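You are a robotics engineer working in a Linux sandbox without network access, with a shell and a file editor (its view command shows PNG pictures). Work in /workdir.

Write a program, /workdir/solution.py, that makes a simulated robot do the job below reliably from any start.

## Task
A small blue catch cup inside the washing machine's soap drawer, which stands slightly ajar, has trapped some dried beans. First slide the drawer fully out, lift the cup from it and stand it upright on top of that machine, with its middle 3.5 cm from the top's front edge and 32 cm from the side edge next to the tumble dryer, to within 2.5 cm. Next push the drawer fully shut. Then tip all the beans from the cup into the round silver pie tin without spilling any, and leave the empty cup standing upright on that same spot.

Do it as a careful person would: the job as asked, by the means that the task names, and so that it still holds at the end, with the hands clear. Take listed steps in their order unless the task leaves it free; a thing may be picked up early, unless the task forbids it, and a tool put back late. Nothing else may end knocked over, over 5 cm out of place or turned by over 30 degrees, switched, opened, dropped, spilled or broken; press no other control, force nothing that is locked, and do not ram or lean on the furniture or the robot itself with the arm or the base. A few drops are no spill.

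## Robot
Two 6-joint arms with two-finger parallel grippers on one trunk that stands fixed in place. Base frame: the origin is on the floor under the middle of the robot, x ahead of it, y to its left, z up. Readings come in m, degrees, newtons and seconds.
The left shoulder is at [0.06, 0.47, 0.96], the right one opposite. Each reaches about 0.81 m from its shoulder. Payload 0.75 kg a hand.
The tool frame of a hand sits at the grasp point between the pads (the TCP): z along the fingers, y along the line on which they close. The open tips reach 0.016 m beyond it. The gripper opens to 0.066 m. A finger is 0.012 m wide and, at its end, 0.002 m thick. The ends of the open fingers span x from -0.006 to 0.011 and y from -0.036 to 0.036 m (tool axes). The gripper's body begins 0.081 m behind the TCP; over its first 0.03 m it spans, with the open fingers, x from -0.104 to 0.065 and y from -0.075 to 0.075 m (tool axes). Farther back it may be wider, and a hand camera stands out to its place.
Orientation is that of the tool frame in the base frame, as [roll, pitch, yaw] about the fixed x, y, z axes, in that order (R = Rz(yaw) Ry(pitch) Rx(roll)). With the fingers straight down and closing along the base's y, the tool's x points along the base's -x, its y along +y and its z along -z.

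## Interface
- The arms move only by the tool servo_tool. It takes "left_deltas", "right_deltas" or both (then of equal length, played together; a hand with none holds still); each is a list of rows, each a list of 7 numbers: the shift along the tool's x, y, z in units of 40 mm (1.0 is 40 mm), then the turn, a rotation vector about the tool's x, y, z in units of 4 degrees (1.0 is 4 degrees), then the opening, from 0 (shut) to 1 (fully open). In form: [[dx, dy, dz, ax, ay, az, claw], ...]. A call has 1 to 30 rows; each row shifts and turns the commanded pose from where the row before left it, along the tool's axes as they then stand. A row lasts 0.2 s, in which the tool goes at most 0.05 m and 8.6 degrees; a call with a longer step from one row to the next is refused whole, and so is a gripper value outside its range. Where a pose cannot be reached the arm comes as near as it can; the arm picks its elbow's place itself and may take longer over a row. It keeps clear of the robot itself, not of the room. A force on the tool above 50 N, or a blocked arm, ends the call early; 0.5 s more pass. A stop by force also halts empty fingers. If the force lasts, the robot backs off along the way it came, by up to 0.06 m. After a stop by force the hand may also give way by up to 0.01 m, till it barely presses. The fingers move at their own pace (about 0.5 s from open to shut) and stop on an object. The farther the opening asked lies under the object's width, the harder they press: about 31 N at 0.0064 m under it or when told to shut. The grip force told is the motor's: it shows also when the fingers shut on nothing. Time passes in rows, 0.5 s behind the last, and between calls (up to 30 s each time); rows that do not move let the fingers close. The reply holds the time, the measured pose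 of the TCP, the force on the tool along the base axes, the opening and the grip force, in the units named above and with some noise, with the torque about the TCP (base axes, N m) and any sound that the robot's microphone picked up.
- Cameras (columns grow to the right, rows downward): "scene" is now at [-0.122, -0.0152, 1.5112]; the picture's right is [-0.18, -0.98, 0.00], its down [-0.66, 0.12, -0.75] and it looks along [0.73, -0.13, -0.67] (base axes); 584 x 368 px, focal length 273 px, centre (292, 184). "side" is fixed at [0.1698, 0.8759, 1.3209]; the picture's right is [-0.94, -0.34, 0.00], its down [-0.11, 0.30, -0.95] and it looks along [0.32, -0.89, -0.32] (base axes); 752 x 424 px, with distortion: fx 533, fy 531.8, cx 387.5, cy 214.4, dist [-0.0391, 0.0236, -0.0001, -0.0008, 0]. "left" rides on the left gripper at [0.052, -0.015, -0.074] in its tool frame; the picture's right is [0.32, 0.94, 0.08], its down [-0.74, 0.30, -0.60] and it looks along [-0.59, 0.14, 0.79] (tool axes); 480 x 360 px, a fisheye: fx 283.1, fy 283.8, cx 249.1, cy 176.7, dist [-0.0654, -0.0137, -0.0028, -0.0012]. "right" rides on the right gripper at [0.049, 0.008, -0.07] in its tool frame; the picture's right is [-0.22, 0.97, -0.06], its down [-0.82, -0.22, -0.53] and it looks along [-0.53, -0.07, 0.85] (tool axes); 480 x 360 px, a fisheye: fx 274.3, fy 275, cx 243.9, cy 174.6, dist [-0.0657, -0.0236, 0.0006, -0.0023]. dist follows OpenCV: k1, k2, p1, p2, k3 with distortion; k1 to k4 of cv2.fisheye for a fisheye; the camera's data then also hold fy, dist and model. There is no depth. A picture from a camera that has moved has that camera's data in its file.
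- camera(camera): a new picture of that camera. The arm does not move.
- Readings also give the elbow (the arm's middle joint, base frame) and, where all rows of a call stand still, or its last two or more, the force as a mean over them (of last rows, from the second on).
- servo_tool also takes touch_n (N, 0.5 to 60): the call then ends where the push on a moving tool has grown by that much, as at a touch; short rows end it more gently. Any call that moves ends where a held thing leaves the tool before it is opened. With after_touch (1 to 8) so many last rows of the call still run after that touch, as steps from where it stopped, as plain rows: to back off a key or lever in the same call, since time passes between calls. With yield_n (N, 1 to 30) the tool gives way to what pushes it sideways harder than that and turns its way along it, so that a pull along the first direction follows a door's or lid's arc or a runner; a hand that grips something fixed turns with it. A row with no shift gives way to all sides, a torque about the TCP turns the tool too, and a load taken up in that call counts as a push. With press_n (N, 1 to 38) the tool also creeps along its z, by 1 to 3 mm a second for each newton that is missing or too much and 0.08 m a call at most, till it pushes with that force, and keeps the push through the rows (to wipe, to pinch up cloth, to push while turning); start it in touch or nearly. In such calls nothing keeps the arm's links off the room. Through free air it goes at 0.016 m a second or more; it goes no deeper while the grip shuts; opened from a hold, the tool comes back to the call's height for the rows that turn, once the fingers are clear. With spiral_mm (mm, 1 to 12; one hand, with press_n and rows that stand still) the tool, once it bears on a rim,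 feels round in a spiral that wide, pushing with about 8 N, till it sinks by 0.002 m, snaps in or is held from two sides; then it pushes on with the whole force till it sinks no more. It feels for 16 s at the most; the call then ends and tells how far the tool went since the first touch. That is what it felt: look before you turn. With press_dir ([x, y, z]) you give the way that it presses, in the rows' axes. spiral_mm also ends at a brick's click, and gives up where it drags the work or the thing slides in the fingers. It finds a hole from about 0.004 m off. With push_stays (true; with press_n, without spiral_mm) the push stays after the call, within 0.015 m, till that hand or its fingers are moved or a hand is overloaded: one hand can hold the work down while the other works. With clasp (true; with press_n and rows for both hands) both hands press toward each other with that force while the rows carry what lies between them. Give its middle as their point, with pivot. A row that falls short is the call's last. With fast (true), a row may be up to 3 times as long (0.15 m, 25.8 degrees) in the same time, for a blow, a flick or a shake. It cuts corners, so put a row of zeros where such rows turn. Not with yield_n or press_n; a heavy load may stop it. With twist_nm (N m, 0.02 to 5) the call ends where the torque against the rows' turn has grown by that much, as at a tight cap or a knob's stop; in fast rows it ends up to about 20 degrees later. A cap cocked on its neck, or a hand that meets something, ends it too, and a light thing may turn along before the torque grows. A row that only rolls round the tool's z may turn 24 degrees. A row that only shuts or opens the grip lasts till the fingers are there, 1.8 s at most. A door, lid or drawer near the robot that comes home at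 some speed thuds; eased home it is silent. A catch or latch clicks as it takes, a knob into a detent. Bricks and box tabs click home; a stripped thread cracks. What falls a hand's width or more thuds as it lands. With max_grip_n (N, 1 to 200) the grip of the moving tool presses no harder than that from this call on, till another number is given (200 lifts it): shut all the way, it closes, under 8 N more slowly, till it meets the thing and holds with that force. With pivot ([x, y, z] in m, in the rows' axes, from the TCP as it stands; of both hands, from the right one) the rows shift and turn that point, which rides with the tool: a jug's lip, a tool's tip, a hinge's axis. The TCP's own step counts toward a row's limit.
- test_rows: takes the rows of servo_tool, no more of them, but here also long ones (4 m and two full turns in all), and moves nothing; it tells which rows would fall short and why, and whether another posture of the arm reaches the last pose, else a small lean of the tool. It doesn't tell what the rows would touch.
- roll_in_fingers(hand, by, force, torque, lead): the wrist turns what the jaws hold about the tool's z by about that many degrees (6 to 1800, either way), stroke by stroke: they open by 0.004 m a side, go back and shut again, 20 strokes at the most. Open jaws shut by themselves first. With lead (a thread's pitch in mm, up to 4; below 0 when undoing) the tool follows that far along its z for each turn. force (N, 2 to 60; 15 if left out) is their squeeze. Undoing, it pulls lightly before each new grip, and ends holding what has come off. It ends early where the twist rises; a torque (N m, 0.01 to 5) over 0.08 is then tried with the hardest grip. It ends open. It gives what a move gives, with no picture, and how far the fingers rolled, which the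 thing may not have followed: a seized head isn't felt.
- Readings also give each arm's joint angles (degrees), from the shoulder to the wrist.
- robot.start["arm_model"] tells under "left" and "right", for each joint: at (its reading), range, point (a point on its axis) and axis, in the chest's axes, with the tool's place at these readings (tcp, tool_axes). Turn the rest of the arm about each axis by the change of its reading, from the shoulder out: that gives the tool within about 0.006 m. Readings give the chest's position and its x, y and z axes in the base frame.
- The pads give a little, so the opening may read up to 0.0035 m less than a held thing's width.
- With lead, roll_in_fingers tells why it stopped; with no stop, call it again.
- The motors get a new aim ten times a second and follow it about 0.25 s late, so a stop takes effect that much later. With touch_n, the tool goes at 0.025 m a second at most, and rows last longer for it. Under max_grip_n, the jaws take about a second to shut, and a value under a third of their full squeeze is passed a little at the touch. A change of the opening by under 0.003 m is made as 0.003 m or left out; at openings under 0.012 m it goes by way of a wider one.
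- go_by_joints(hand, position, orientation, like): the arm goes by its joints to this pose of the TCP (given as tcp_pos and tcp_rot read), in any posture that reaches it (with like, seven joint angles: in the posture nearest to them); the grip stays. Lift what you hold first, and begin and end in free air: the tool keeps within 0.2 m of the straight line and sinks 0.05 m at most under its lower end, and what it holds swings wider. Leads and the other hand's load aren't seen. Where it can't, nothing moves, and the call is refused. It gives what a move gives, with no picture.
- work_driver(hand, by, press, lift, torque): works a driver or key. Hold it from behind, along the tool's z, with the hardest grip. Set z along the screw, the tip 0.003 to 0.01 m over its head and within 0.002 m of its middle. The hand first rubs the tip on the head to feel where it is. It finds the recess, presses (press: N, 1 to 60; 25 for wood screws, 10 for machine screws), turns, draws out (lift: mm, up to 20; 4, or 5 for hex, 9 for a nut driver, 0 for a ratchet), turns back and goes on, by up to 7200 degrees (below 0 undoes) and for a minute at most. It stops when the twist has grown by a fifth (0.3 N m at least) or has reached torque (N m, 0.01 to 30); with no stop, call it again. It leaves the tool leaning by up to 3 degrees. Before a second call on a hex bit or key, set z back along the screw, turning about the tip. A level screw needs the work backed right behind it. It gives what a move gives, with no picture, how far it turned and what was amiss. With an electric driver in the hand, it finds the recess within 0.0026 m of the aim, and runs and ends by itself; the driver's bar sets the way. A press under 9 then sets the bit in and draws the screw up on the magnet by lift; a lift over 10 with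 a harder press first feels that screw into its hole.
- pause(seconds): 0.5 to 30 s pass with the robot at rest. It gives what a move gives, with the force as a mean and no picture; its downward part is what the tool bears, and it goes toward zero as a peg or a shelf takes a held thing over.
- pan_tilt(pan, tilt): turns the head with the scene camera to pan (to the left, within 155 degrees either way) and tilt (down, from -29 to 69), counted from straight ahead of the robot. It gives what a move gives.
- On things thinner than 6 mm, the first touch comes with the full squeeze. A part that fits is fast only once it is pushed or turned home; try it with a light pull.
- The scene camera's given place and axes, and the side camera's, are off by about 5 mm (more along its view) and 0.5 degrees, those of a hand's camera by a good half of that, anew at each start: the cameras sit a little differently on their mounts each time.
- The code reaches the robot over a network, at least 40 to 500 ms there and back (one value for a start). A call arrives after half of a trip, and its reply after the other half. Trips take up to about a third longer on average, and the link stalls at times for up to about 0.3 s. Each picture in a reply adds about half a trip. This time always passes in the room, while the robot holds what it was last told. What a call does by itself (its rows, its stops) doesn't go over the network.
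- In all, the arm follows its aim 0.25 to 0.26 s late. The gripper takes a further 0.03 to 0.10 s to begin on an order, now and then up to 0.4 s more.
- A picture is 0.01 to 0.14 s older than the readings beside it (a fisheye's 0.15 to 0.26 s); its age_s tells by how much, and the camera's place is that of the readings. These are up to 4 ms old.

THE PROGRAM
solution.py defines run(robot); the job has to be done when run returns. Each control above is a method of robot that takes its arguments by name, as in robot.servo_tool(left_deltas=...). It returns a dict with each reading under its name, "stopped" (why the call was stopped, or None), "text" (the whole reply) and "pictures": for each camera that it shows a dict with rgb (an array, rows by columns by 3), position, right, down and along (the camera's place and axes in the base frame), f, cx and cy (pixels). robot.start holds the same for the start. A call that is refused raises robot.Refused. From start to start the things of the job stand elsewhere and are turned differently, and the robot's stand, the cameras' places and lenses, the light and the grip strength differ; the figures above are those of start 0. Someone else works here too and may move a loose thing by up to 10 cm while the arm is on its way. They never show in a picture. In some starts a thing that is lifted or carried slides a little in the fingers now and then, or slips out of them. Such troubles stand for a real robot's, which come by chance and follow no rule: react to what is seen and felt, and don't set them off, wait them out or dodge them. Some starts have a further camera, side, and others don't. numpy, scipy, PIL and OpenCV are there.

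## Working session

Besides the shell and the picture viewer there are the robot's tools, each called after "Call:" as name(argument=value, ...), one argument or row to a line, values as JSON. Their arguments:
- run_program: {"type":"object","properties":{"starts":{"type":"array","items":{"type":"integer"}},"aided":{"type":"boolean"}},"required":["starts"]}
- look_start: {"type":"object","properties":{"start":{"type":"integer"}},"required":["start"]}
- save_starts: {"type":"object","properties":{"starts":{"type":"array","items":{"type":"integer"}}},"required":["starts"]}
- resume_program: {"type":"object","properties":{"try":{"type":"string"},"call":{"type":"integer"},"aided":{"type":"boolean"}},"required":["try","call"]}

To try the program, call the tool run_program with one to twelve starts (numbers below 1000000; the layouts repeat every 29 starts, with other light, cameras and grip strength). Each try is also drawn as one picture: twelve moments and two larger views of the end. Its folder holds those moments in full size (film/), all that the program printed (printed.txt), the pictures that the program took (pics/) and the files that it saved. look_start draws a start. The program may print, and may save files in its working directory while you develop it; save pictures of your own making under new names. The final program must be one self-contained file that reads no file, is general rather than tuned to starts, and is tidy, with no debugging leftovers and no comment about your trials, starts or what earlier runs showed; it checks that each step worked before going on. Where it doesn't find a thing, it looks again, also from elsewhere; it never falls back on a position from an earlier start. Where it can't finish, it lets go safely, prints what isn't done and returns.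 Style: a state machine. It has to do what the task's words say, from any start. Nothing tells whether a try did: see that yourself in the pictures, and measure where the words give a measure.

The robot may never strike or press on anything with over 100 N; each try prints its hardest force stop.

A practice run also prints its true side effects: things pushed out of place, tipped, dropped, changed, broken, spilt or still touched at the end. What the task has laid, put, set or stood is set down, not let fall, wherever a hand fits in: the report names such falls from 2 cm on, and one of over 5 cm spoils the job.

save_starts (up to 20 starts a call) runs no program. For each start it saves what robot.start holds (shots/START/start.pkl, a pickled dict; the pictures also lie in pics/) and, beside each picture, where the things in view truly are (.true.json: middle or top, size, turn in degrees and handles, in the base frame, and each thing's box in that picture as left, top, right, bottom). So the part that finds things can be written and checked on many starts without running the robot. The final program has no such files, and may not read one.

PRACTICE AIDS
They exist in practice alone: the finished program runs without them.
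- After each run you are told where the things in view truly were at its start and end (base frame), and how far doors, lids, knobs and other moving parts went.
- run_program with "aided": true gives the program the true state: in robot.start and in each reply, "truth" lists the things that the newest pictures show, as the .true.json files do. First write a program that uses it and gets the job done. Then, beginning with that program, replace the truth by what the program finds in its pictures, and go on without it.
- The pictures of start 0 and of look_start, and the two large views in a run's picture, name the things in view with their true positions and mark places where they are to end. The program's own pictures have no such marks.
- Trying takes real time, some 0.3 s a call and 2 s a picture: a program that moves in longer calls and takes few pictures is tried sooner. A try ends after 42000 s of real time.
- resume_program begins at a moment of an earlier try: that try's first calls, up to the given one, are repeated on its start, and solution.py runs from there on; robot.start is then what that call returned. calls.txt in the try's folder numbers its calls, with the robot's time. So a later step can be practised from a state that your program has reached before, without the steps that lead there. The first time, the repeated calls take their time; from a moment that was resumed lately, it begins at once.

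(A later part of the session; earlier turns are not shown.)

```bash
cd /workdir && ls && wc -l src/*.py && cat dev.sh build.sh aided.py dbg_log.py
```

```text
aided.py
build.sh
dbg_log.py
dev.sh
events.py
exp1.py
exp_head.py
geo.py
lag.py
lib.py
logs.py
mont.py
pics
runs
shots
solution.py
src
start0
summ.py
t_cup.py
t_dr2.py
t_drawer.py
t_hold.py
t_lag.py
t_plan.py
t_ref.py
t_tin.py
t_washer.py
trace.py
v
   11 src/00_head.py
  146 src/10_vision.py
   44 src/20_kin.py
  150 src/30_arm.py
  161 src/40_washer.py
   69 src/50_room.py
  101 src/60_finders.py
  430 src/70_job.py
 1112 total
#!/bin/bash
cd /workdir; ./build.sh; cat lib.py dbg_log.py aided.py > solution.py; python -c "import solution"
#!/bin/bash
cd /workdir; (cat src/00_head.py; echo "DEBUG={}"; cat src/[1-9]*.py) > lib.py
class Watched(Job):
    def __getattribute__(s,n):
        f=object.__getattribute__(s,n)
        if n in('choose_pinch','choose_carry','choose_push','choose_pour','look_for_cup','look_for_tin','cup_from_hand','look_at_drawer','take_cup','stand_cup','let_go'):
            def g(*a):
                r=f(*a);s.robot.notes.append((len(s.robot.log),n,repr(r),None if s.cup is None else np.array(s.cup),s.tin,tuple(s.washer or ()),DEBUG.get('score'),DEBUG.get('share')));return r
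            return g
        return f
def run(robot):
    robot=Logged(robot);robot.notes=[]
    try: Watched(robot).run()
    finally: robot.save();pickle.dump(robot.notes,open('notes.pkl','wb'))

import pickle
class Logged:
    def __init__(s,robot): s.robot=robot;s.start=robot.start;s.Refused=robot.Refused;s.log=[]
    def __getattr__(s,name):
        def call(**kw):
            r=getattr(s.robot,name)(**kw);s.log.append((name,kw,r));return r
        return call
    def save(s): pickle.dump(s.log,open('log.pkl','wb'))
def mframe(T):
    top=T['washing machine top'];d=T['washing machine soap drawer']
    s=(top['size'][0]+top['size'][1])/1.11
    c=np.array(top['top']);h=np.array(d['handles'][0])
    loc=np.array([-0.3031-d['now']/s,0.190])
    v=(h-c)[:2];yaw=np.arctan2(v[1],v[0])-np.arctan2(loc[1],loc[0]);yaw=np.degrees((yaw+np.pi)%(2*np.pi)-np.pi)
    return c+s*turn([0,0,yaw])@[-0.27,0.30,0],yaw,s
```

```bash
cd /workdir && cat src/00_head.py src/10_vision.py src/20_kin.py src/30_arm.py
```

```text
from collections import namedtuple
from contextlib import suppress
from itertools import product

import cv2
import numpy as np
from scipy import ndimage
from scipy.spatial.transform import Rotation

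UP = np.array([0.0, 0.0, 1.0])

# ---------------------------------------------------------------- geometry helpers

def unit(v):
    v = np.asarray(v, float)
    return v / np.maximum(np.linalg.norm(v, axis=-1, keepdims=True), 1e-12)


def turn(vector):
    """Rotation matrix of a rotation vector given in degrees."""
    return Rotation.from_rotvec(np.asarray(vector, float), degrees=True).as_matrix()


def turn_vector(matrix):
    return Rotation.from_matrix(matrix).as_rotvec(degrees=True)


def angle_between(a, b):
    return float(np.degrees(np.arccos(np.clip(unit(a) @ unit(b), -1, 1))))


def circle(radius, count):
    """Points of a level circle about the origin."""
    a = np.linspace(0, 2 * np.pi, count, endpoint=False)
    return radius * np.stack([np.cos(a), np.sin(a), 0 * a], 1)


def grid(*axes):
    return np.stack(np.meshgrid(*axes, indexing="ij"), -1).reshape(-1, len(axes))


# ---------------------------------------------------------------- pictures

class View:
    """A picture with its camera, and maps of its log brightness and its blueness."""

    def __init__(self, picture):
        self.position = np.array(picture["position"], float)
        axes = np.stack([picture[k] for k in ("right", "down", "along")], 1)
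        self.axes = Rotation.from_matrix(axes).as_matrix()
        self.focal = np.array([picture["f"], picture.get("fy", picture["f"])])
        self.centre = np.array([picture["cx"], picture["cy"]]) - 0.5
        self.bend = picture["dist"] if picture.get("model") == "fisheye" else None
        rgb = cv2.GaussianBlur(np.asarray(picture["rgb"], np.float32), (0, 0), 0.7)
        grey = rgb.mean(2)
        bright = (grey >= np.percentile(grey, 85)) & (grey <= np.percentile(grey, 97))
        self.rgb = rgb / np.maximum(np.median(rgb[bright], 0), 1)
        red, blue = self.rgb[..., 0], self.rgb[..., 2]
        self.light = np.log(self.rgb.mean(2) + 0.12)
        self.blue = (blue - red) / (blue + red + 0.1)
        self.usable = np.zeros(grey.shape, np.float32)
        self.usable[2:-2, 2:-2] = 1
        if self.bend is not None:
            rows, columns = np.indices(grey.shape)
            self.usable[np.hypot(columns - self.centre[0], rows - self.centre[1]) > 0.88 * self.focal[0]] = 0

    def hide(self, points, margin):
        """Leave out the part of the picture that a body with these corners covers."""
        hull = cv2.convexHull(self.project(points).astype(np.int32))
        cv2.fillConvexPoly(self.usable, hull, 0)
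        cv2.polylines(self.usable, [hull], True, 0, 2 * margin)

    def _bent(self, angle):
        return angle * (1 + sum(k * angle ** (2 * i + 2) for i, k in enumerate(self.bend)))

    def project(self, points):
        local = (np.asarray(points, float) - self.position) @ self.axes
        across, depth = local[..., :2], local[..., 2:]
        if self.bend is None:
            return self.centre + self.focal * across / np.maximum(depth, 1e-3)
        angle = np.arctan2(np.linalg.norm(across, axis=-1, keepdims=True), depth)
        radius = self._bent(np.minimum(angle, 1.15)) + 3 * np.maximum(angle - 1.15, 0)
        return self.centre + self.focal * unit(across) * radius

    def rays(self, pixels):
        across = (np.asarray(pixels, float) - self.centre) / self.focal
        radius = np.linalg.norm(across, axis=-1, keepdims=True)
        table = np.linspace(0, 1.3, 200)
        angle = np.arctan(radius) if self.bend is None else np.interp(radius, self._bent(table), table)
        return np.concatenate([unit(across) * np.sin(angle), np.cos(angle)], -1) @ self.axes.T

    def on_level(self, pixels, height):
        rays = self.rays(pixels)
        return self.position + rays * (height - self.position[2]) / np.minimum(rays[..., 2:], -1e-3)


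def sample(image, pixels):
    return ndimage.map_coordinates(image, [pixels[..., 1], pixels[..., 0]], order=1, mode="nearest")


def find_edges(view, image, pixels, normals, reach):
    """Offset (px) and strength of the steepest fall of image along each normal."""
    steps = np.arange(-reach - 1.5, reach + 1.51, 0.5)
    probes = pixels[:, None] + normals[:, None] * steps[None, :, None]
    profile, usable = sample(image, probes), sample(view.usable, probes) > 0.99
    fall = (profile[:, :-4] - profile[:, 4:]) * (usable[:, :-4] & usable[:, 4:])
    steps = steps[2:-2]
    best = 1 + np.argmax((fall * (1 - 0.5 * (steps / (reach + 1)) ** 2))[:, 1:-1], 1)
    before, peak, after = (fall[np.arange(len(fall)), best + i] for i in (-1, 0, 1))
    shift = np.clip(0.5 * (after - before) / np.maximum(2 * peak - before - after, 1e-6), -1, 1)
    return steps[best] + 0.5 * shift, peak


Fit = namedtuple("Fit", "values support seen")


def fit_outline(view, outline, start, spread, reaches):
    """Fit a model's outline to the edges of a picture.

    outline(values) lists (map, faint, points, outer): the map falls by at least faint on the way
    from each point toward its outer neighbour. spread is how far each value may stray from start.
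    The result holds, for each part, the share of its visible points that lie on an edge and the
    share of its points that are visible.
    """
    start, spread = np.asarray(start, float), np.asarray(spread, float)
    change = np.zeros(len(start))

    def pixels_of(change):
        return view.project(np.concatenate([part[2] for part in outline(start + change * spread)]))

    for reach in reaches:
        targets, normals, weights, visible = [], [], [], []
        for image, faint, points, outer in outline(start + change * spread):
            pixels = view.project(points)
            along = unit(np.gradient(pixels, axis=0))
            normal = np.stack([along[:, 1], -along[:, 0]], 1)
            normal *= np.where(np.sum(normal * (view.project(outer) - pixels), 1) < 0, -1, 1)[:, None]
            offset, strength = find_edges(view, image, pixels, normal, reach)
            visible.append(sample(view.usable, pixels) > 0.99)
            weights.append(np.clip(strength / faint - 0.5, 0, 1) * visible[-1])
            targets.append(pixels + normal * offset[:, None])
            normals.append(normal)
        target, normal, weight = (np.concatenate(a) for a in (targets, normals, weights))
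        slack = max(0.25 * reach, 0.6)

        def misses(change):
            return np.sum((pixels_of(change) - target) * normal, 1)

        for _ in range(5):
            miss = misses(change)
            slopes = np.stack([(misses(change + step) - miss) / 0.01 for step in 0.01 * np.eye(len(start))], 1)
            trust = weight / (slack ** 2 + miss ** 2)
            stiffness = slopes.T @ (slopes * trust[:, None]) + np.eye(len(start))
            change = change - np.linalg.solve(stiffness, slopes.T @ (trust * miss) + change)
    on_edge = np.split((np.abs(misses(change)) < 1.2) & (weight > 0.4), np.cumsum([len(v) for v in visible])[:-1])
    support = np.array([hit.sum() / max(seen.sum(), 1) for hit, seen in zip(on_edge, visible)])
    return Fit(start + change * spread, support, np.array([seen.mean() for seen in visible]))
# ---------------------------------------------------------------- arm kinematics

SHOULDER = {"left": np.array([0.06, 0.47, 0.96]), "right": np.array([0.06, -0.47, 0.96])}
UPPER_ARM, FOREARM, HAND, CROOK = 0.3059, 0.3, 0.1997, 11.23
TWIST, BEND, ROLL = 3, 4, 5
READING_SIGN = {"left": np.array([-1, 1, 1, -1, 1, -1]), "right": np.ones(6)}
TOOL_AT_ZERO = turn([0, 90, 0])

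Pose = namedtuple("Pose", "position axes")


def forward(side, joints):
    heading, shoulder, elbow = joints[:3]
    upper = Rotation.from_euler("ZY", [heading, shoulder + CROOK - 90], degrees=True).as_matrix()
    fore = Rotation.from_euler("ZY", [heading, shoulder + elbow - 90], degrees=True).as_matrix()
    axes = fore @ Rotation.from_euler("XYX", joints[3:], degrees=True).as_matrix() @ TOOL_AT_ZERO
    return Pose(SHOULDER[side] + UPPER_ARM * upper[:, 0] + FOREARM * fore[:, 0] + HAND * axes[:, 2], axes)


def stretch(side, pose):
    """Distance from the shoulder to the wrist."""
    return float(np.linalg.norm(pose.position - HAND * pose.axes[:, 2] - SHOULDER[side]))


def bearing_of(vector):
    return float(np.degrees(np.arctan2(vector[1], vector[0])))


def inverse(side, pose):
    """Joint angles of a pose, with the elbow up and the forearm rolled as little as can be."""
    wrist = pose.position - HAND * pose.axes[:, 2] - SHOULDER[side]
    span = np.clip(np.linalg.norm(wrist), 0.05, UPPER_ARM + FOREARM - 0.0015)
    heading, rise = bearing_of(wrist), bearing_of([np.hypot(*wrist[:2]), wrist[2]])
    lift = np.degrees(np.arccos((UPPER_ARM ** 2 + span ** 2 - FOREARM ** 2) / (2 * UPPER_ARM * span)))
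    dip = np.degrees(np.arccos((FOREARM ** 2 + span ** 2 - UPPER_ARM ** 2) / (2 * FOREARM * span))) - rise
    shoulder = 90 - rise - lift - CROOK
    hand = Rotation.from_euler("ZY", [heading, dip], degrees=True).as_matrix().T @ pose.axes @ TOOL_AT_ZERO.T
    ahead, aside, down = hand[:, 0] * [1, 1, -1]
    twist = (bearing_of([down, aside]) + 90) % 180 - 90 if abs(aside) > 0.012 or abs(down) > 0.2 else 0.0
    bend = bearing_of([ahead, down * np.cos(np.radians(twist)) + aside * np.sin(np.radians(twist))])
    rest = Rotation.from_euler("XY", [twist, bend], degrees=True).as_matrix().T @ hand
    return np.array([heading, shoulder, dip - shoulder + 90, twist, bend, bearing_of(rest[1:, 1])])


def grip_axes(bearing, lean):
    """Tool axes of a hand whose wrist leans from upright toward a bearing, its camera on the low side."""
    return turn([0, 0, bearing + 180]) @ turn([0, 180 - lean, 0])


def shifted(pose, shift):
    return Pose(pose.position + shift, pose.axes)


def backed(pose, distance):
    return shifted(pose, -distance * pose.axes[:, 2])


def moved_to(side, pose, position):
    """The pose taken to another position, turned as far as the arm swings on the way."""
    swing = bearing_of(position - SHOULDER[side]) - bearing_of(pose.position - SHOULDER[side])
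    return Pose(position, turn([0, 0, swing]) @ pose.axes)


def through(side, poses, step=0.025, step_angle=5.0):
    """Poses along the straight ways from each pose to the next; the first is left out."""
    way = []
    for start, end in zip(poses, poses[1:]):
        shift = end.position - start.position
        twist = turn_vector(moved_to(side, start, end.position).axes.T @ end.axes)
        angle = np.linalg.norm(turn_vector(start.axes.T @ end.axes))
        count = int(np.ceil(max(np.linalg.norm(shift) / step, angle / step_angle, 1e-6)))
        for share in np.arange(1, count + 1) / count:
            pose = moved_to(side, start, start.position + share * shift)
            way.append(Pose(pose.position, pose.axes @ turn(share * twist)))
    return way


# ---------------------------------------------------------------- moving an arm

MOST_LAG = np.array([2.0, 4.0, 3.0, 1.0, 1.5, 1.0])


class Setback(Exception):
    """A step did not work out."""


class Arm:
    """One arm. Its joints trail their aim, so the aim leads each by the lag seen in that direction."""

    def __init__(self, robot, side):
        self.robot, self.side = robot, side
        self.heard = ""
        self._read(robot.start)
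        self.aim = self.pose
        self.claw = 1.0
        self.lag_rising = np.array([0.25, -0.2, -0.1, 0.15, 0.0, 0.15])
        self.lag_falling = np.array([-0.25, -2.2, -0.75, -0.15, -0.3, -0.15])

    def _read(self, reply):
        side = self.side
        axes = Rotation.from_euler("xyz", reply[side + "_tcp_rot"], degrees=True).as_matrix()
        self.pose = Pose(np.array(reply[side + "_tcp_pos"]), axes)
        self.elbow = np.array(reply[side + "_elbow"])
        self.width = reply[side + "_width"]
        self.heard += str(reply.get("heard", ""))

    def _play(self, aims, **options):
        """Send the aims as rows; tell whether all of them ran in full."""
        aims = through(self.side, [self.aim] + aims, 0.045, 7.5)
        for first in range(0, len(aims), 30):
            rows, last = [], self.aim
            for aim in aims[first:first + 30]:
                shift = last.axes.T @ (aim.position - last.position) / 0.04
                swing = turn_vector(last.axes.T @ aim.axes) / 4
                rows.append([*shift.tolist(), *swing.tolist(), self.claw])
                last = aim
            reply = self.robot.servo_tool(**{self.side + "_deltas": rows}, **options)
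            self._read(reply)
            if reply["stopped"] or "out of reach" in reply["text"]:
                self.aim = self.pose
                return False
            self.aim = last
        return True

    def _hop(self, aim):
        """Go to an aim by the joints; tell whether the arm got there."""
        joints = inverse(self.side, aim)
        aim = forward(self.side, joints)
        reply = self.robot.go_by_joints(
            hand=self.side, position=aim.position.tolist(),
            orientation=Rotation.from_matrix(aim.axes).as_euler("xyz", degrees=True).tolist(),
            like=np.insert(joints * READING_SIGN[self.side], 2, 0).tolist())
        self._read(reply)
        self.aim = self.pose if reply["stopped"] else aim
        return not reply["stopped"]

    def _travel(self, aims, goal, within):
        """Rows lose control of the forearm's twist where the wrist is straight, so there the arm hops by its joints."""
        straight = [abs(inverse(self.side, aim)[BEND]) < 8 for aim in [self.aim] + aims]
        if any(straight):
            ran = all(self._hop(aim) for aim in aims[::-4][::-1])
        else:
            ran = self._play(aims + aims[-1:])
        if not ran or np.linalg.norm(self.pose.position - goal) > within:
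            raise Setback(f"the {self.side} hand was held up on its way")

    def swing(self, pose):
        """Go a long way through free air."""
        if not self._hop(pose):
            raise Setback(f"the {self.side} arm was held up on its way")

    def follow(self, poses, step=0.025, step_angle=5.0, touching=False):
        """Go straight from pose to pose. A hand that is touching something may fall farther short."""
        joints = inverse(self.side, self.pose)
        lag = np.clip(inverse(self.side, self.aim) - joints, -MOST_LAG, MOST_LAG)
        run = np.zeros(6)
        aims = []
        for pose in through(self.side, [self.pose] + list(poses), step, step_angle):
            change = inverse(self.side, pose) - joints
            joints = joints + change
            run = np.where(run * change >= 0, run + change, change)
            wanted = np.where(change > 0, self.lag_rising, self.lag_falling)
            lag = lag + (wanted - lag) * np.minimum(np.abs(change) / 0.2, 1)
            aims.append(forward(self.side, joints + lag))
        self._travel(aims, poses[-1].position, 0.06 if touching else 0.03)
        seen = joints + lag - inverse(self.side, self.pose)
        gain = 0.3 * (np.abs(seen - lag) < 1.2) * (not touching)
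        self.lag_rising += gain * (run > 1) * (seen - self.lag_rising)
        self.lag_falling += gain * (run < -1) * (seen - self.lag_falling)

    def advance(self, position, run_up=False):
        """Go on to a nearby position with the lag as it is; a run-up frees joints that stick."""
        end = self.aim.position + position - self.pose.position
        back, aside = -self.aim.axes[:, 2], unit(np.cross(UP, position - SHOULDER[self.side]))
        for place in [end + 0.03 * back + 0.008 * aside] * run_up + [end]:
            aims = through(self.side, [self.aim, moved_to(self.side, self.aim, place)], 0.008)
            self._travel(aims, place - end + position, 0.04 if run_up else 0.018)

    def press(self, direction, force):
        """Creep along a direction till the hand stands still, pushing with that force."""
        for _ in range(5):
            before = self.pose.position
            if not self._play([self.aim] * 6, press_n=force, press_dir=(self.aim.axes.T @ direction).tolist()):
                return
            gone = (self.pose.position - before) @ direction
            self.aim = shifted(self.aim, gone * direction)
            if gone < 0.0012:
                return

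    def set_claw(self, width, force=None):
        self.claw = width / FULL_WIDTH
        self._play([self.aim] * 3, **({"max_grip_n": force} if force else {}))
```

```bash
cd /workdir && cat src/40_washer.py src/50_room.py src/60_finders.py
```

```text
# ---------------------------------------------------------------- the hand's shape

FULL_WIDTH, TIP = 0.066, 0.016
# Cross sections of a finger: distance from its tip, its span in x, its inner and outer face in y.
FINGER = np.array([[0.000, -0.005, 0.005, 0.000, 0.003], [0.045, -0.024, 0.016, 0.003, 0.024],
                   [0.052, -0.027, 0.024, 0.004, 0.027], [0.062, -0.031, 0.027, 0.005, 0.029],
                   [0.072, -0.025, 0.019, 0.005, 0.029], [0.090, -0.022, 0.019, 0.007, 0.029]])


def finger_points(width, sign, along):
    low, high, inner, outer = (np.interp(along, FINGER[:, 0], column) for column in FINGER.T[1:])
    return np.concatenate([np.stack([x, sign * (width / 2 + y), TIP - along], 1)
                           for x in (low, (low + high) / 2, high) for y in (inner, outer)])


def hide_fingers(view, pose, width):
    for sign, along in product((-1, 1), zip(FINGER[:-1, 0], FINGER[1:, 0])):
        view.hide(pose.position + finger_points(width, sign, np.array(along)) @ pose.axes.T, 5)


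def hide_arm(view, arm):
    cube = grid(*[[-0.028, 0.028]] * 3)
    wrist = backed(arm.pose, HAND).position
    for points in (hand_points(arm.pose, arm.width), np.concatenate([wrist + cube, arm.elbow + cube]),
                   np.concatenate([arm.elbow + cube, SHOULDER[arm.side] + cube])):
        view.hide(points, 2)


# ---------------------------------------------------------------- the washing machine
# Its own axes start at the top's front corner next to the dryer: x backward, y left, z up.
# The measures are those of a machine of size 1; the size is found from the pictures.

HEIGHT, WIDTH, DEPTH = 0.85, 0.60, 0.55
PANEL_X, PLATE_BACK_X, PLATE_TOP_Z, PLATE_RIGHT_Y = -0.008, 0.010, -0.026, -0.218
HANDLE_TOP_Z, TRAVEL, AJAR = -0.088, 0.20, 0.04
WALL_YS, WALL_TOP_Z, DRAWER_FLOOR_Z = (-0.025, -0.111, -0.155, -0.197), -0.033, -0.109
DIAL, DIAL_RADIUS = np.array([-0.029, -0.295, -0.0735]), 0.0175
DISPLAY_YS, DISPLAY_ZS = (-0.428, -0.566), (-0.0365, -0.0655)


class Washer(namedtuple("Washer", "origin yaw size opening")):
    """Where the machine stands, how large it is and how far its drawer is out."""

    @property
    def axes(self):
        c, s = np.cos(np.radians(self.yaw)), np.sin(np.radians(self.yaw))
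        return np.array([[c, -s, 0], [s, c, 0], [0, 0, 1]])

    def at(self, local):
        return self.origin + self.size * np.asarray(local, float) @ self.axes.T

    def local(self, points):
        return (points - self.origin) @ self.axes / self.size


def dark_marks(opening):
    """The dark parts of the front: rows of dark points, each between two bright ones."""
    gap = PLATE_BACK_X - opening
    marks = [
        ([gap / 2, -0.04, PLATE_TOP_Z], [gap / 2, -0.19, PLATE_TOP_Z], [-gap / 2, 0, 0.014], [gap / 2 - 0.012, 0, 0]),
        ([PANEL_X, -0.45, -0.051], [PANEL_X, -0.545, -0.051], [0, 0, 0.03], [0, 0, -0.03]),
        (DIAL + [0, 0.008, 0], DIAL - [0, 0.008, 0], [0, 0.04, 0], [0, -0.04, 0]),
        ([0, 0.018, -0.05], [0, 0.018, -0.3], [0, -0.045, 0], [-0.02, 0.06, 0]),
        ([0, -0.3, -0.33], [0, -0.3, -0.40], [0, 0.27, 0.1], [0, -0.27, 0.1])]
    return np.array([[np.linspace(a, b, 8) + side for side in (np.zeros(3), one, other)] for a, b, one, other in marks])


def mark_contrast(view, points):
    """How well dark_marks placed at these points match the picture."""
    pixels = np.clip(np.rint(view.project(points)), 0, np.array(view.light.shape[::-1]) - 1).astype(int)
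    light, usable = (image[pixels[..., 1], pixels[..., 0]] for image in (view.light, view.usable))
    contrast = np.minimum(light[..., 1, :], light[..., 2, :]) - light[..., 0, :]
    return (np.clip(contrast, -0.2, 0.6) * usable.min(-2)).mean(-1)


def washer_edges(opening):
    """Edges with white on one side and something darker on the other: points and their dark neighbours."""
    gap = PLATE_BACK_X - opening
    (left, right), (top, bottom) = DISPLAY_YS, DISPLAY_ZS
    lines = [
        ([0, -0.03, -0.025], [0, -0.19, -0.025], [0, 0, -1], 24),
        ([gap, -0.03, PLATE_TOP_Z], [gap, -0.19, PLATE_TOP_Z], [1, 0, 0], 24),
        ([PANEL_X, left - 0.01, top], [PANEL_X, right + 0.01, top], [0, 0, -1], 12),
        ([PANEL_X, left - 0.01, bottom], [PANEL_X, right + 0.01, bottom], [0, 0, 1], 12),
        ([PANEL_X, left, top - 0.007], [PANEL_X, left, bottom + 0.007], [0, -1, 0], 4),
        ([PANEL_X, right, top - 0.007], [PANEL_X, right, bottom + 0.007], [0, 1, 0], 4),
        ([0.015, 0, -0.004], [0.45, 0, -0.004], [0, 1, 0], 24),
        ([0.015, -WIDTH, -0.004], [0.45, -WIDTH, -0.004], [0, -1, 0], 16),
        ([0, 0, -0.22], [0, 0, -0.42], [0, 1, 0], 10),
        ([0, -WIDTH, -0.14], [0, -WIDTH, -0.42], [0, -1, 0], 10)]
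    edges = [(np.linspace(a, b, n), np.linspace(a, b, n) + 0.003 * np.array(dark)) for a, b, dark, n in lines]
    ring = circle(DIAL_RADIUS, 16)[:, ::-1]
    return edges + [(DIAL + ring, DIAL + 0.8 * ring)]


def fit_washer(view, guess, pivot, twist, spread, reaches):
    """Fit shift, yaw, size, drawer opening and the camera's twist about the pivot."""
    def washer_of(v):
        return Washer(guess.origin + v[:3] + UP * HEIGHT * (v[4] - guess.size), v[3], v[4], v[5])

    def outline(v):
        washer, twisted = washer_of(v), turn(v[6:])
        return [(view.light, 0.12, *(pivot + (washer.at(p) - pivot) @ twisted for p in edge))
                for edge in washer_edges(washer.opening)]

    fit = fit_outline(view, outline, [0, 0, 0, guess.yaw, guess.size, guess.opening, *twist], spread, reaches)
    return washer_of(fit.values), fit


def find_washer(view):
    """The washing machine in a picture of the head's camera, or None."""
    dials = grid(np.arange(0.25, 0.85, 0.008), np.arange(-0.6, 0.45, 0.012), [HEIGHT + DIAL[2]])
    marks = dark_marks(AJAR) - DIAL
    best, guess = -np.inf, None
    for yaw in range(-60, 61, 3):
        turned = marks @ turn([0, 0, yaw]).T
        likely = dials[np.argsort(-mark_contrast(view, dials[:, None, None] + turned[2]))[:1200]]
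        scores = mark_contrast(view, likely[:, None, None, None] + turned).mean(1)
        if scores.max() > best:
            best = scores.max()
            guess = Washer(likely[scores.argmax()] - turn([0, 0, yaw]) @ DIAL, yaw, 1.0, AJAR)
    spread = [0.04, 0.03, 0.002, 3, 0.04, 0.01, 0.2, 0.2, 0.2]
    washer, fit = fit_washer(view, guess, view.position, np.zeros(3), spread, [8, 6, 4, 3, 2])
    DEBUG.update(best=best, fit=fit)
    return washer if best > 0.25 and fit.support[:4].mean() > 0.6 else None


def refine_washer(view, tcp, guess):
    """The machine's place as a hand sees it from near the drawer, or None."""
    twists = grid(np.arange(-12, 12.1, 1.5), np.arange(-12, 12.1, 1.5), [-4, 0, 4]) @ view.axes.T
    turns = turn(twists)
    scores = -np.sum(twists ** 2, 1) / 15
    for points, dark in washer_edges(guess.opening):
        edge, beside = (view.project(tcp + (guess.at(p) - tcp) @ turns) for p in (points, dark))
        across = 5 * unit(beside - edge)
        fall = sample(view.light, edge - across) - sample(view.light, edge + across)
        scores += np.sum(np.clip(fall, -0.2, 0.5) * sample(view.usable, edge), 1)
    spread = [0.01, 0.01, 0.008, 0.3, 0.002, 0.001, 4, 4, 4]
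    washer, fit = fit_washer(view, guess, tcp, twists[scores.argmax()], spread, [16, 12, 8, 5, 3, 3])
    DEBUG.update(fit=fit)
    return washer if fit.support[:2].min() > 0.4 and fit.seen[:2].min() > 0.3 else None


def drawer_opening(view, washer):
    """How far the drawer is out, told by the bright tops of its front plate and its handle, or None."""
    openings = np.arange(-0.008, TRAVEL + 0.012, 0.001)

    def step_up(x, ys, z, darker):
        edge = grid(x - openings, ys, [z]).reshape(len(openings), len(ys), 3)
        steps = [sample(view.light, view.project(washer.at(edge - [reach, 0, 0])))
                 - sample(view.light, view.project(washer.at(edge + reach * np.array(darker))))
                 for reach in (0.002, 0.005, 0.009)]
        return np.percentile(np.mean(steps, 0), 30, axis=1)

    plate = step_up(PLATE_BACK_X, np.linspace(-0.03, -0.195, 34), PLATE_TOP_Z, [1, 0, 0])
    handle = step_up(PANEL_X, np.linspace(-0.06, -0.16, 20), HANDLE_TOP_Z, [0, 0, 1.4])
    scores = np.clip(plate, 0, None) + np.clip(handle, -0.1, 0.15)
    DEBUG.update(score=scores.max(), second=scores[np.abs(openings - openings[scores.argmax()]) > 0.012].max())
    return max(float(openings[scores.argmax()]), 0) if scores.max() > 0.03 else None


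# ---------------------------------------------------------------- keeping clear of things

DECK_FRONT, DECK_TOP = 0.18, 0.833
CUP_RADIUS, CUP_HEIGHT, GRIP_HEIGHT = 0.0278, 0.05, 0.037
TIN_RADIUS, TIN_HEIGHT = 0.115, 0.037
# Points on the gripper's rail, its camera, the bracket opposite and its wrist, in tool axes.
HAND_BODY = np.concatenate([
    grid([-0.025, 0.025], np.linspace(-0.075, 0.075, 7), [-0.078, -0.092, -0.106]),
    grid([0.06], [-0.025, 0, 0.025], [-0.066]), grid([0.065], [-0.025, 0, 0.025], [-0.081, -0.11]),
    grid([-0.06, -0.085, -0.11], [-0.025, 0.025], [-0.095, -0.135]),
    grid([-0.035, 0.035], [-0.035, 0.035], [-0.15, -0.2])])


def box_distance(points, low, high):
    beyond = np.maximum(low - points, points - high)
    return np.linalg.norm(np.maximum(beyond, 0), axis=-1) + np.minimum(beyond.max(-1), 0)


def machine_boxes(opening):
    """Lowest and highest corners of the washer, its controls, the dryer and the drawer's parts."""
    gap = PLATE_BACK_X - opening
    return np.array([
        [[0, -WIDTH, -HEIGHT], [DEPTH, 0, 0]],
        [[DIAL[0], -WIDTH, -HEIGHT], [0, DIAL[1] + 0.025, DIAL[2] + 0.025]],
        [[-0.02, 0.05, -HEIGHT], [DEPTH, 0.05 + WIDTH, 0]],
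        [[gap, WALL_YS[0] - 0.003, -0.12], [0.02, WALL_YS[0] + 0.003, WALL_TOP_Z]],
        [[gap, WALL_YS[-1] - 0.003, -0.12], [0.02, WALL_YS[1] + 0.002, WALL_TOP_Z]],
        [[PANEL_X - opening - 0.027, -0.17, -0.12], [gap, -0.05, HANDLE_TOP_Z]],
        [[PANEL_X - opening, PLATE_RIGHT_Y, -0.125], [gap, 0, PLATE_TOP_Z]]])


def hand_points(pose, width):
    along = np.linspace(0, 0.09, 13)
    shape = np.concatenate([HAND_BODY, finger_points(width, 1, along), finger_points(width, -1, along)])
    return pose.position + shape @ pose.axes.T


def clearance(poses, width, washer, tin):
    """The least distance of a hand in these poses from the machines, the tin and the robot's deck."""
    points = np.concatenate([hand_points(pose, width) for pose in poses])
    boxes = machine_boxes(washer.opening)
    machines = box_distance(washer.local(points)[:, None], boxes[:, 0], boxes[:, 1])
    deck = box_distance(points, np.array([-1, -1, 0]), np.array([DECK_FRONT, 1, DECK_TOP]))
    polar = np.stack([np.linalg.norm((points - tin)[:, :2], axis=1), (points - tin)[:, 2]], 1)
    dish = box_distance(polar, np.array([-1, 0.01]), washer.size * np.array([TIN_RADIUS, TIN_HEIGHT]))
    return float(min(machines.min(), deck.min(), dish.min()))


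def reaches(side, poses, limit=0.594):
    return all(stretch(side, pose) <= limit for pose in poses)


def runs_smoothly(side, poses):
    """Whether the arm reaches all along this way with its wrist well bent."""
    way = poses[:1] + through(side, poses, 0.04, 10)
    joints = np.abs([inverse(side, pose) for pose in way])
    return reaches(side, way) and joints[:, BEND].min() > 15 and joints[:, TWIST].max() < 80


def facing(side, point, lean):
    """A hand at this point that leans toward its shoulder."""
    return Pose(point, grip_axes(bearing_of(SHOULDER[side] - point), lean))


def along_drawer(washer, side, lean, tilt):
    """Axes of a hand that closes along the drawer; it leans to its own side and tilts toward the robot."""
    return washer.axes @ turn([0, -tilt, 0]) @ grip_axes(90 if side == "left" else -90, lean)


# ---------------------------------------------------------------- the cup and the tin

def arc(first, last, count):
    """Level unit vectors from one bearing to another."""
    a = np.radians(np.linspace(first, last, count))
    return np.stack([np.cos(a), np.sin(a), 0 * a], 1)


def toward_eye(view, places):
    """For each place, as rows: the level direction to the camera, the one across it, and up."""
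    near = unit((view.position - places) * [1, 1, 0])
    return np.stack([near, np.cross(UP, near), UP + 0 * near], -2)


def cup_edges(view, foot, size):
    """The edges that an upright cup shows, in the axes of toward_eye: map, faint, points, way outward."""
    radius, top = size * CUP_RADIUS, size * CUP_HEIGHT * UP
    sight = view.position - foot - top
    graze = np.degrees(np.arccos(min(radius / np.linalg.norm(sight[:2]), 0.9)))
    near, far = arc(-graze, graze, 16), arc(graze, 360 - graze, 24)
    skyline = far if sight[2] > 0 else near
    edges = [(view.blue, 0.1, radius * skyline + top, skyline * (sight[2] > 0) + UP * (unit(sight)[2] < 0.5))]
    if unit(sight)[2] > 0.5 and view.bend is not None:
        ring = circle(1, 36)
        edges += [(view.blue, 0.1, radius * near + top, near), (view.light, 0.15, 0.88 * radius * ring + top, -ring)]
    if unit(sight)[2] < 0.85:
        rises = np.linspace(0.15, 0.9, 10)[:, None] * top
        edges += [(view.blue, 0.12, radius * out + rises, out) for out in (near[0], near[-1])]
        edges += [(view.blue, 0.12, 0.9 * radius * near[3:-3], near[3:-3] - UP)]
    return edges


def find_cup(view, places, size, doubt):
    """The middle of the cup's foot, if it stands near one of these places, or None.

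    doubt is how far its height may be off that of the places.
    """
    wall = grid([0], [-1, 1], [0.3, 0.5, 0.7])
    inside = np.concatenate([circle(0.92, 14) + 0.96 * UP, circle(0.5, 4) + 0.9 * UP, wall * [1, 0.7, 1]])
    far, near = arc(70, 290, 8), arc(-40, 40, 4)
    outside = np.concatenate([1.12 * far + 1.06 * UP, 1.3 * far + 1.15 * UP, wall * [1, 1.2, 1], wall * [1, 1.4, 1],
                              1.15 * near - 0.12 * UP])
    shape = size * np.array([CUP_RADIUS, CUP_RADIUS, CUP_HEIGHT])
    blue = np.clip(view.blue, 0.05, 0.35) * view.usable
    within, around = (sample(blue, view.project(places[:, None] + (points * shape) @ toward_eye(view, places))).mean(1)
                      for points in (inside, outside))
    best = np.argmax(within - around)
    DEBUG.update(score=(within - around)[best])
    if within[best] - around[best] < 0.1:
        return None
    foot, frame = places[best], toward_eye(view, places[best])
    edges = cup_edges(view, foot, size)

    def outline(values):
        def placed(points):
            return values[:3] + GRIP_HEIGHT * UP + (points @ frame - GRIP_HEIGHT * UP) @ turn([*values[3:], 0]).T
        return [(image, faint, placed(points), placed(points + 0.002 * out)) for image, faint, points, out in edges]

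    pixel = np.linalg.norm(view.position - foot) / view.focal[0]
    reaches = np.maximum(np.array([0.005, 0.003, 0.002, 0.0012]) / pixel, 2).round()
    fit = fit_outline(view, outline, [*foot, 0, 0], [0.01, 0.01, doubt, 300 * doubt, 300 * doubt], reaches)
    DEBUG.update(fit=fit, outline=outline(fit.values))
    return fit.values[:3] if fit.support[0] > 0.4 and fit.seen[0] > 0.4 else None


def find_tin(view, washer):
    """The middle of the tin's foot, or None. It shows as a grey disc on the white top."""
    places = washer.at(grid(np.arange(0, DEPTH - 0.05, 0.005), np.arange(-WIDTH + 0.03, 0.2, 0.005), [0]))
    ring = circle(washer.size * TIN_RADIUS, 40)
    rim = washer.size * TIN_HEIGHT * UP

    def around(image, share):
        return sample(image, view.project(places[:, None] + share * ring + rim))

    seen = around(view.usable, 0.92) * around(view.usable, 1.08)
    step = around(view.light, 1.08) - around(view.light, 0.92)
    scores = np.sum(np.clip(np.maximum(step, -0.5 * step), 0, 0.2) * seen, 1) / np.maximum(seen.sum(1), 24)
    best = np.argmax(scores)
    DEBUG.update(score=scores[best], second=scores[np.linalg.norm(places - places[best], axis=1) > 0.04].max())
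    if scores[best] < 0.1:
        return None

    def outline(shift):
        middle = places[best] + [*shift, 0] + rim
        return [(view.light, 0.1, middle + ring, middle + 1.02 * ring)]

    fit = fit_outline(view, outline, [0, 0], [0.01, 0.01], [3, 2])
    DEBUG.update(fit=fit, outline=outline(fit.values))
    return places[best] + [*fit.values, 0]


def holds_beans(view, foot, size):
    """Whether something red lies on the floor of the cup, seen from straight above."""
    steps = np.linspace(-0.7, 0.7, 57)
    floor = grid(steps, steps, [0.2])
    floor = floor[np.linalg.norm(floor[:, :2], axis=1) < 0.7]
    share = np.mean(sample(view.blue, view.project(foot + size * CUP_RADIUS * floor)) < -0.1)
    DEBUG.update(share=share)
    return share > 0.006
```

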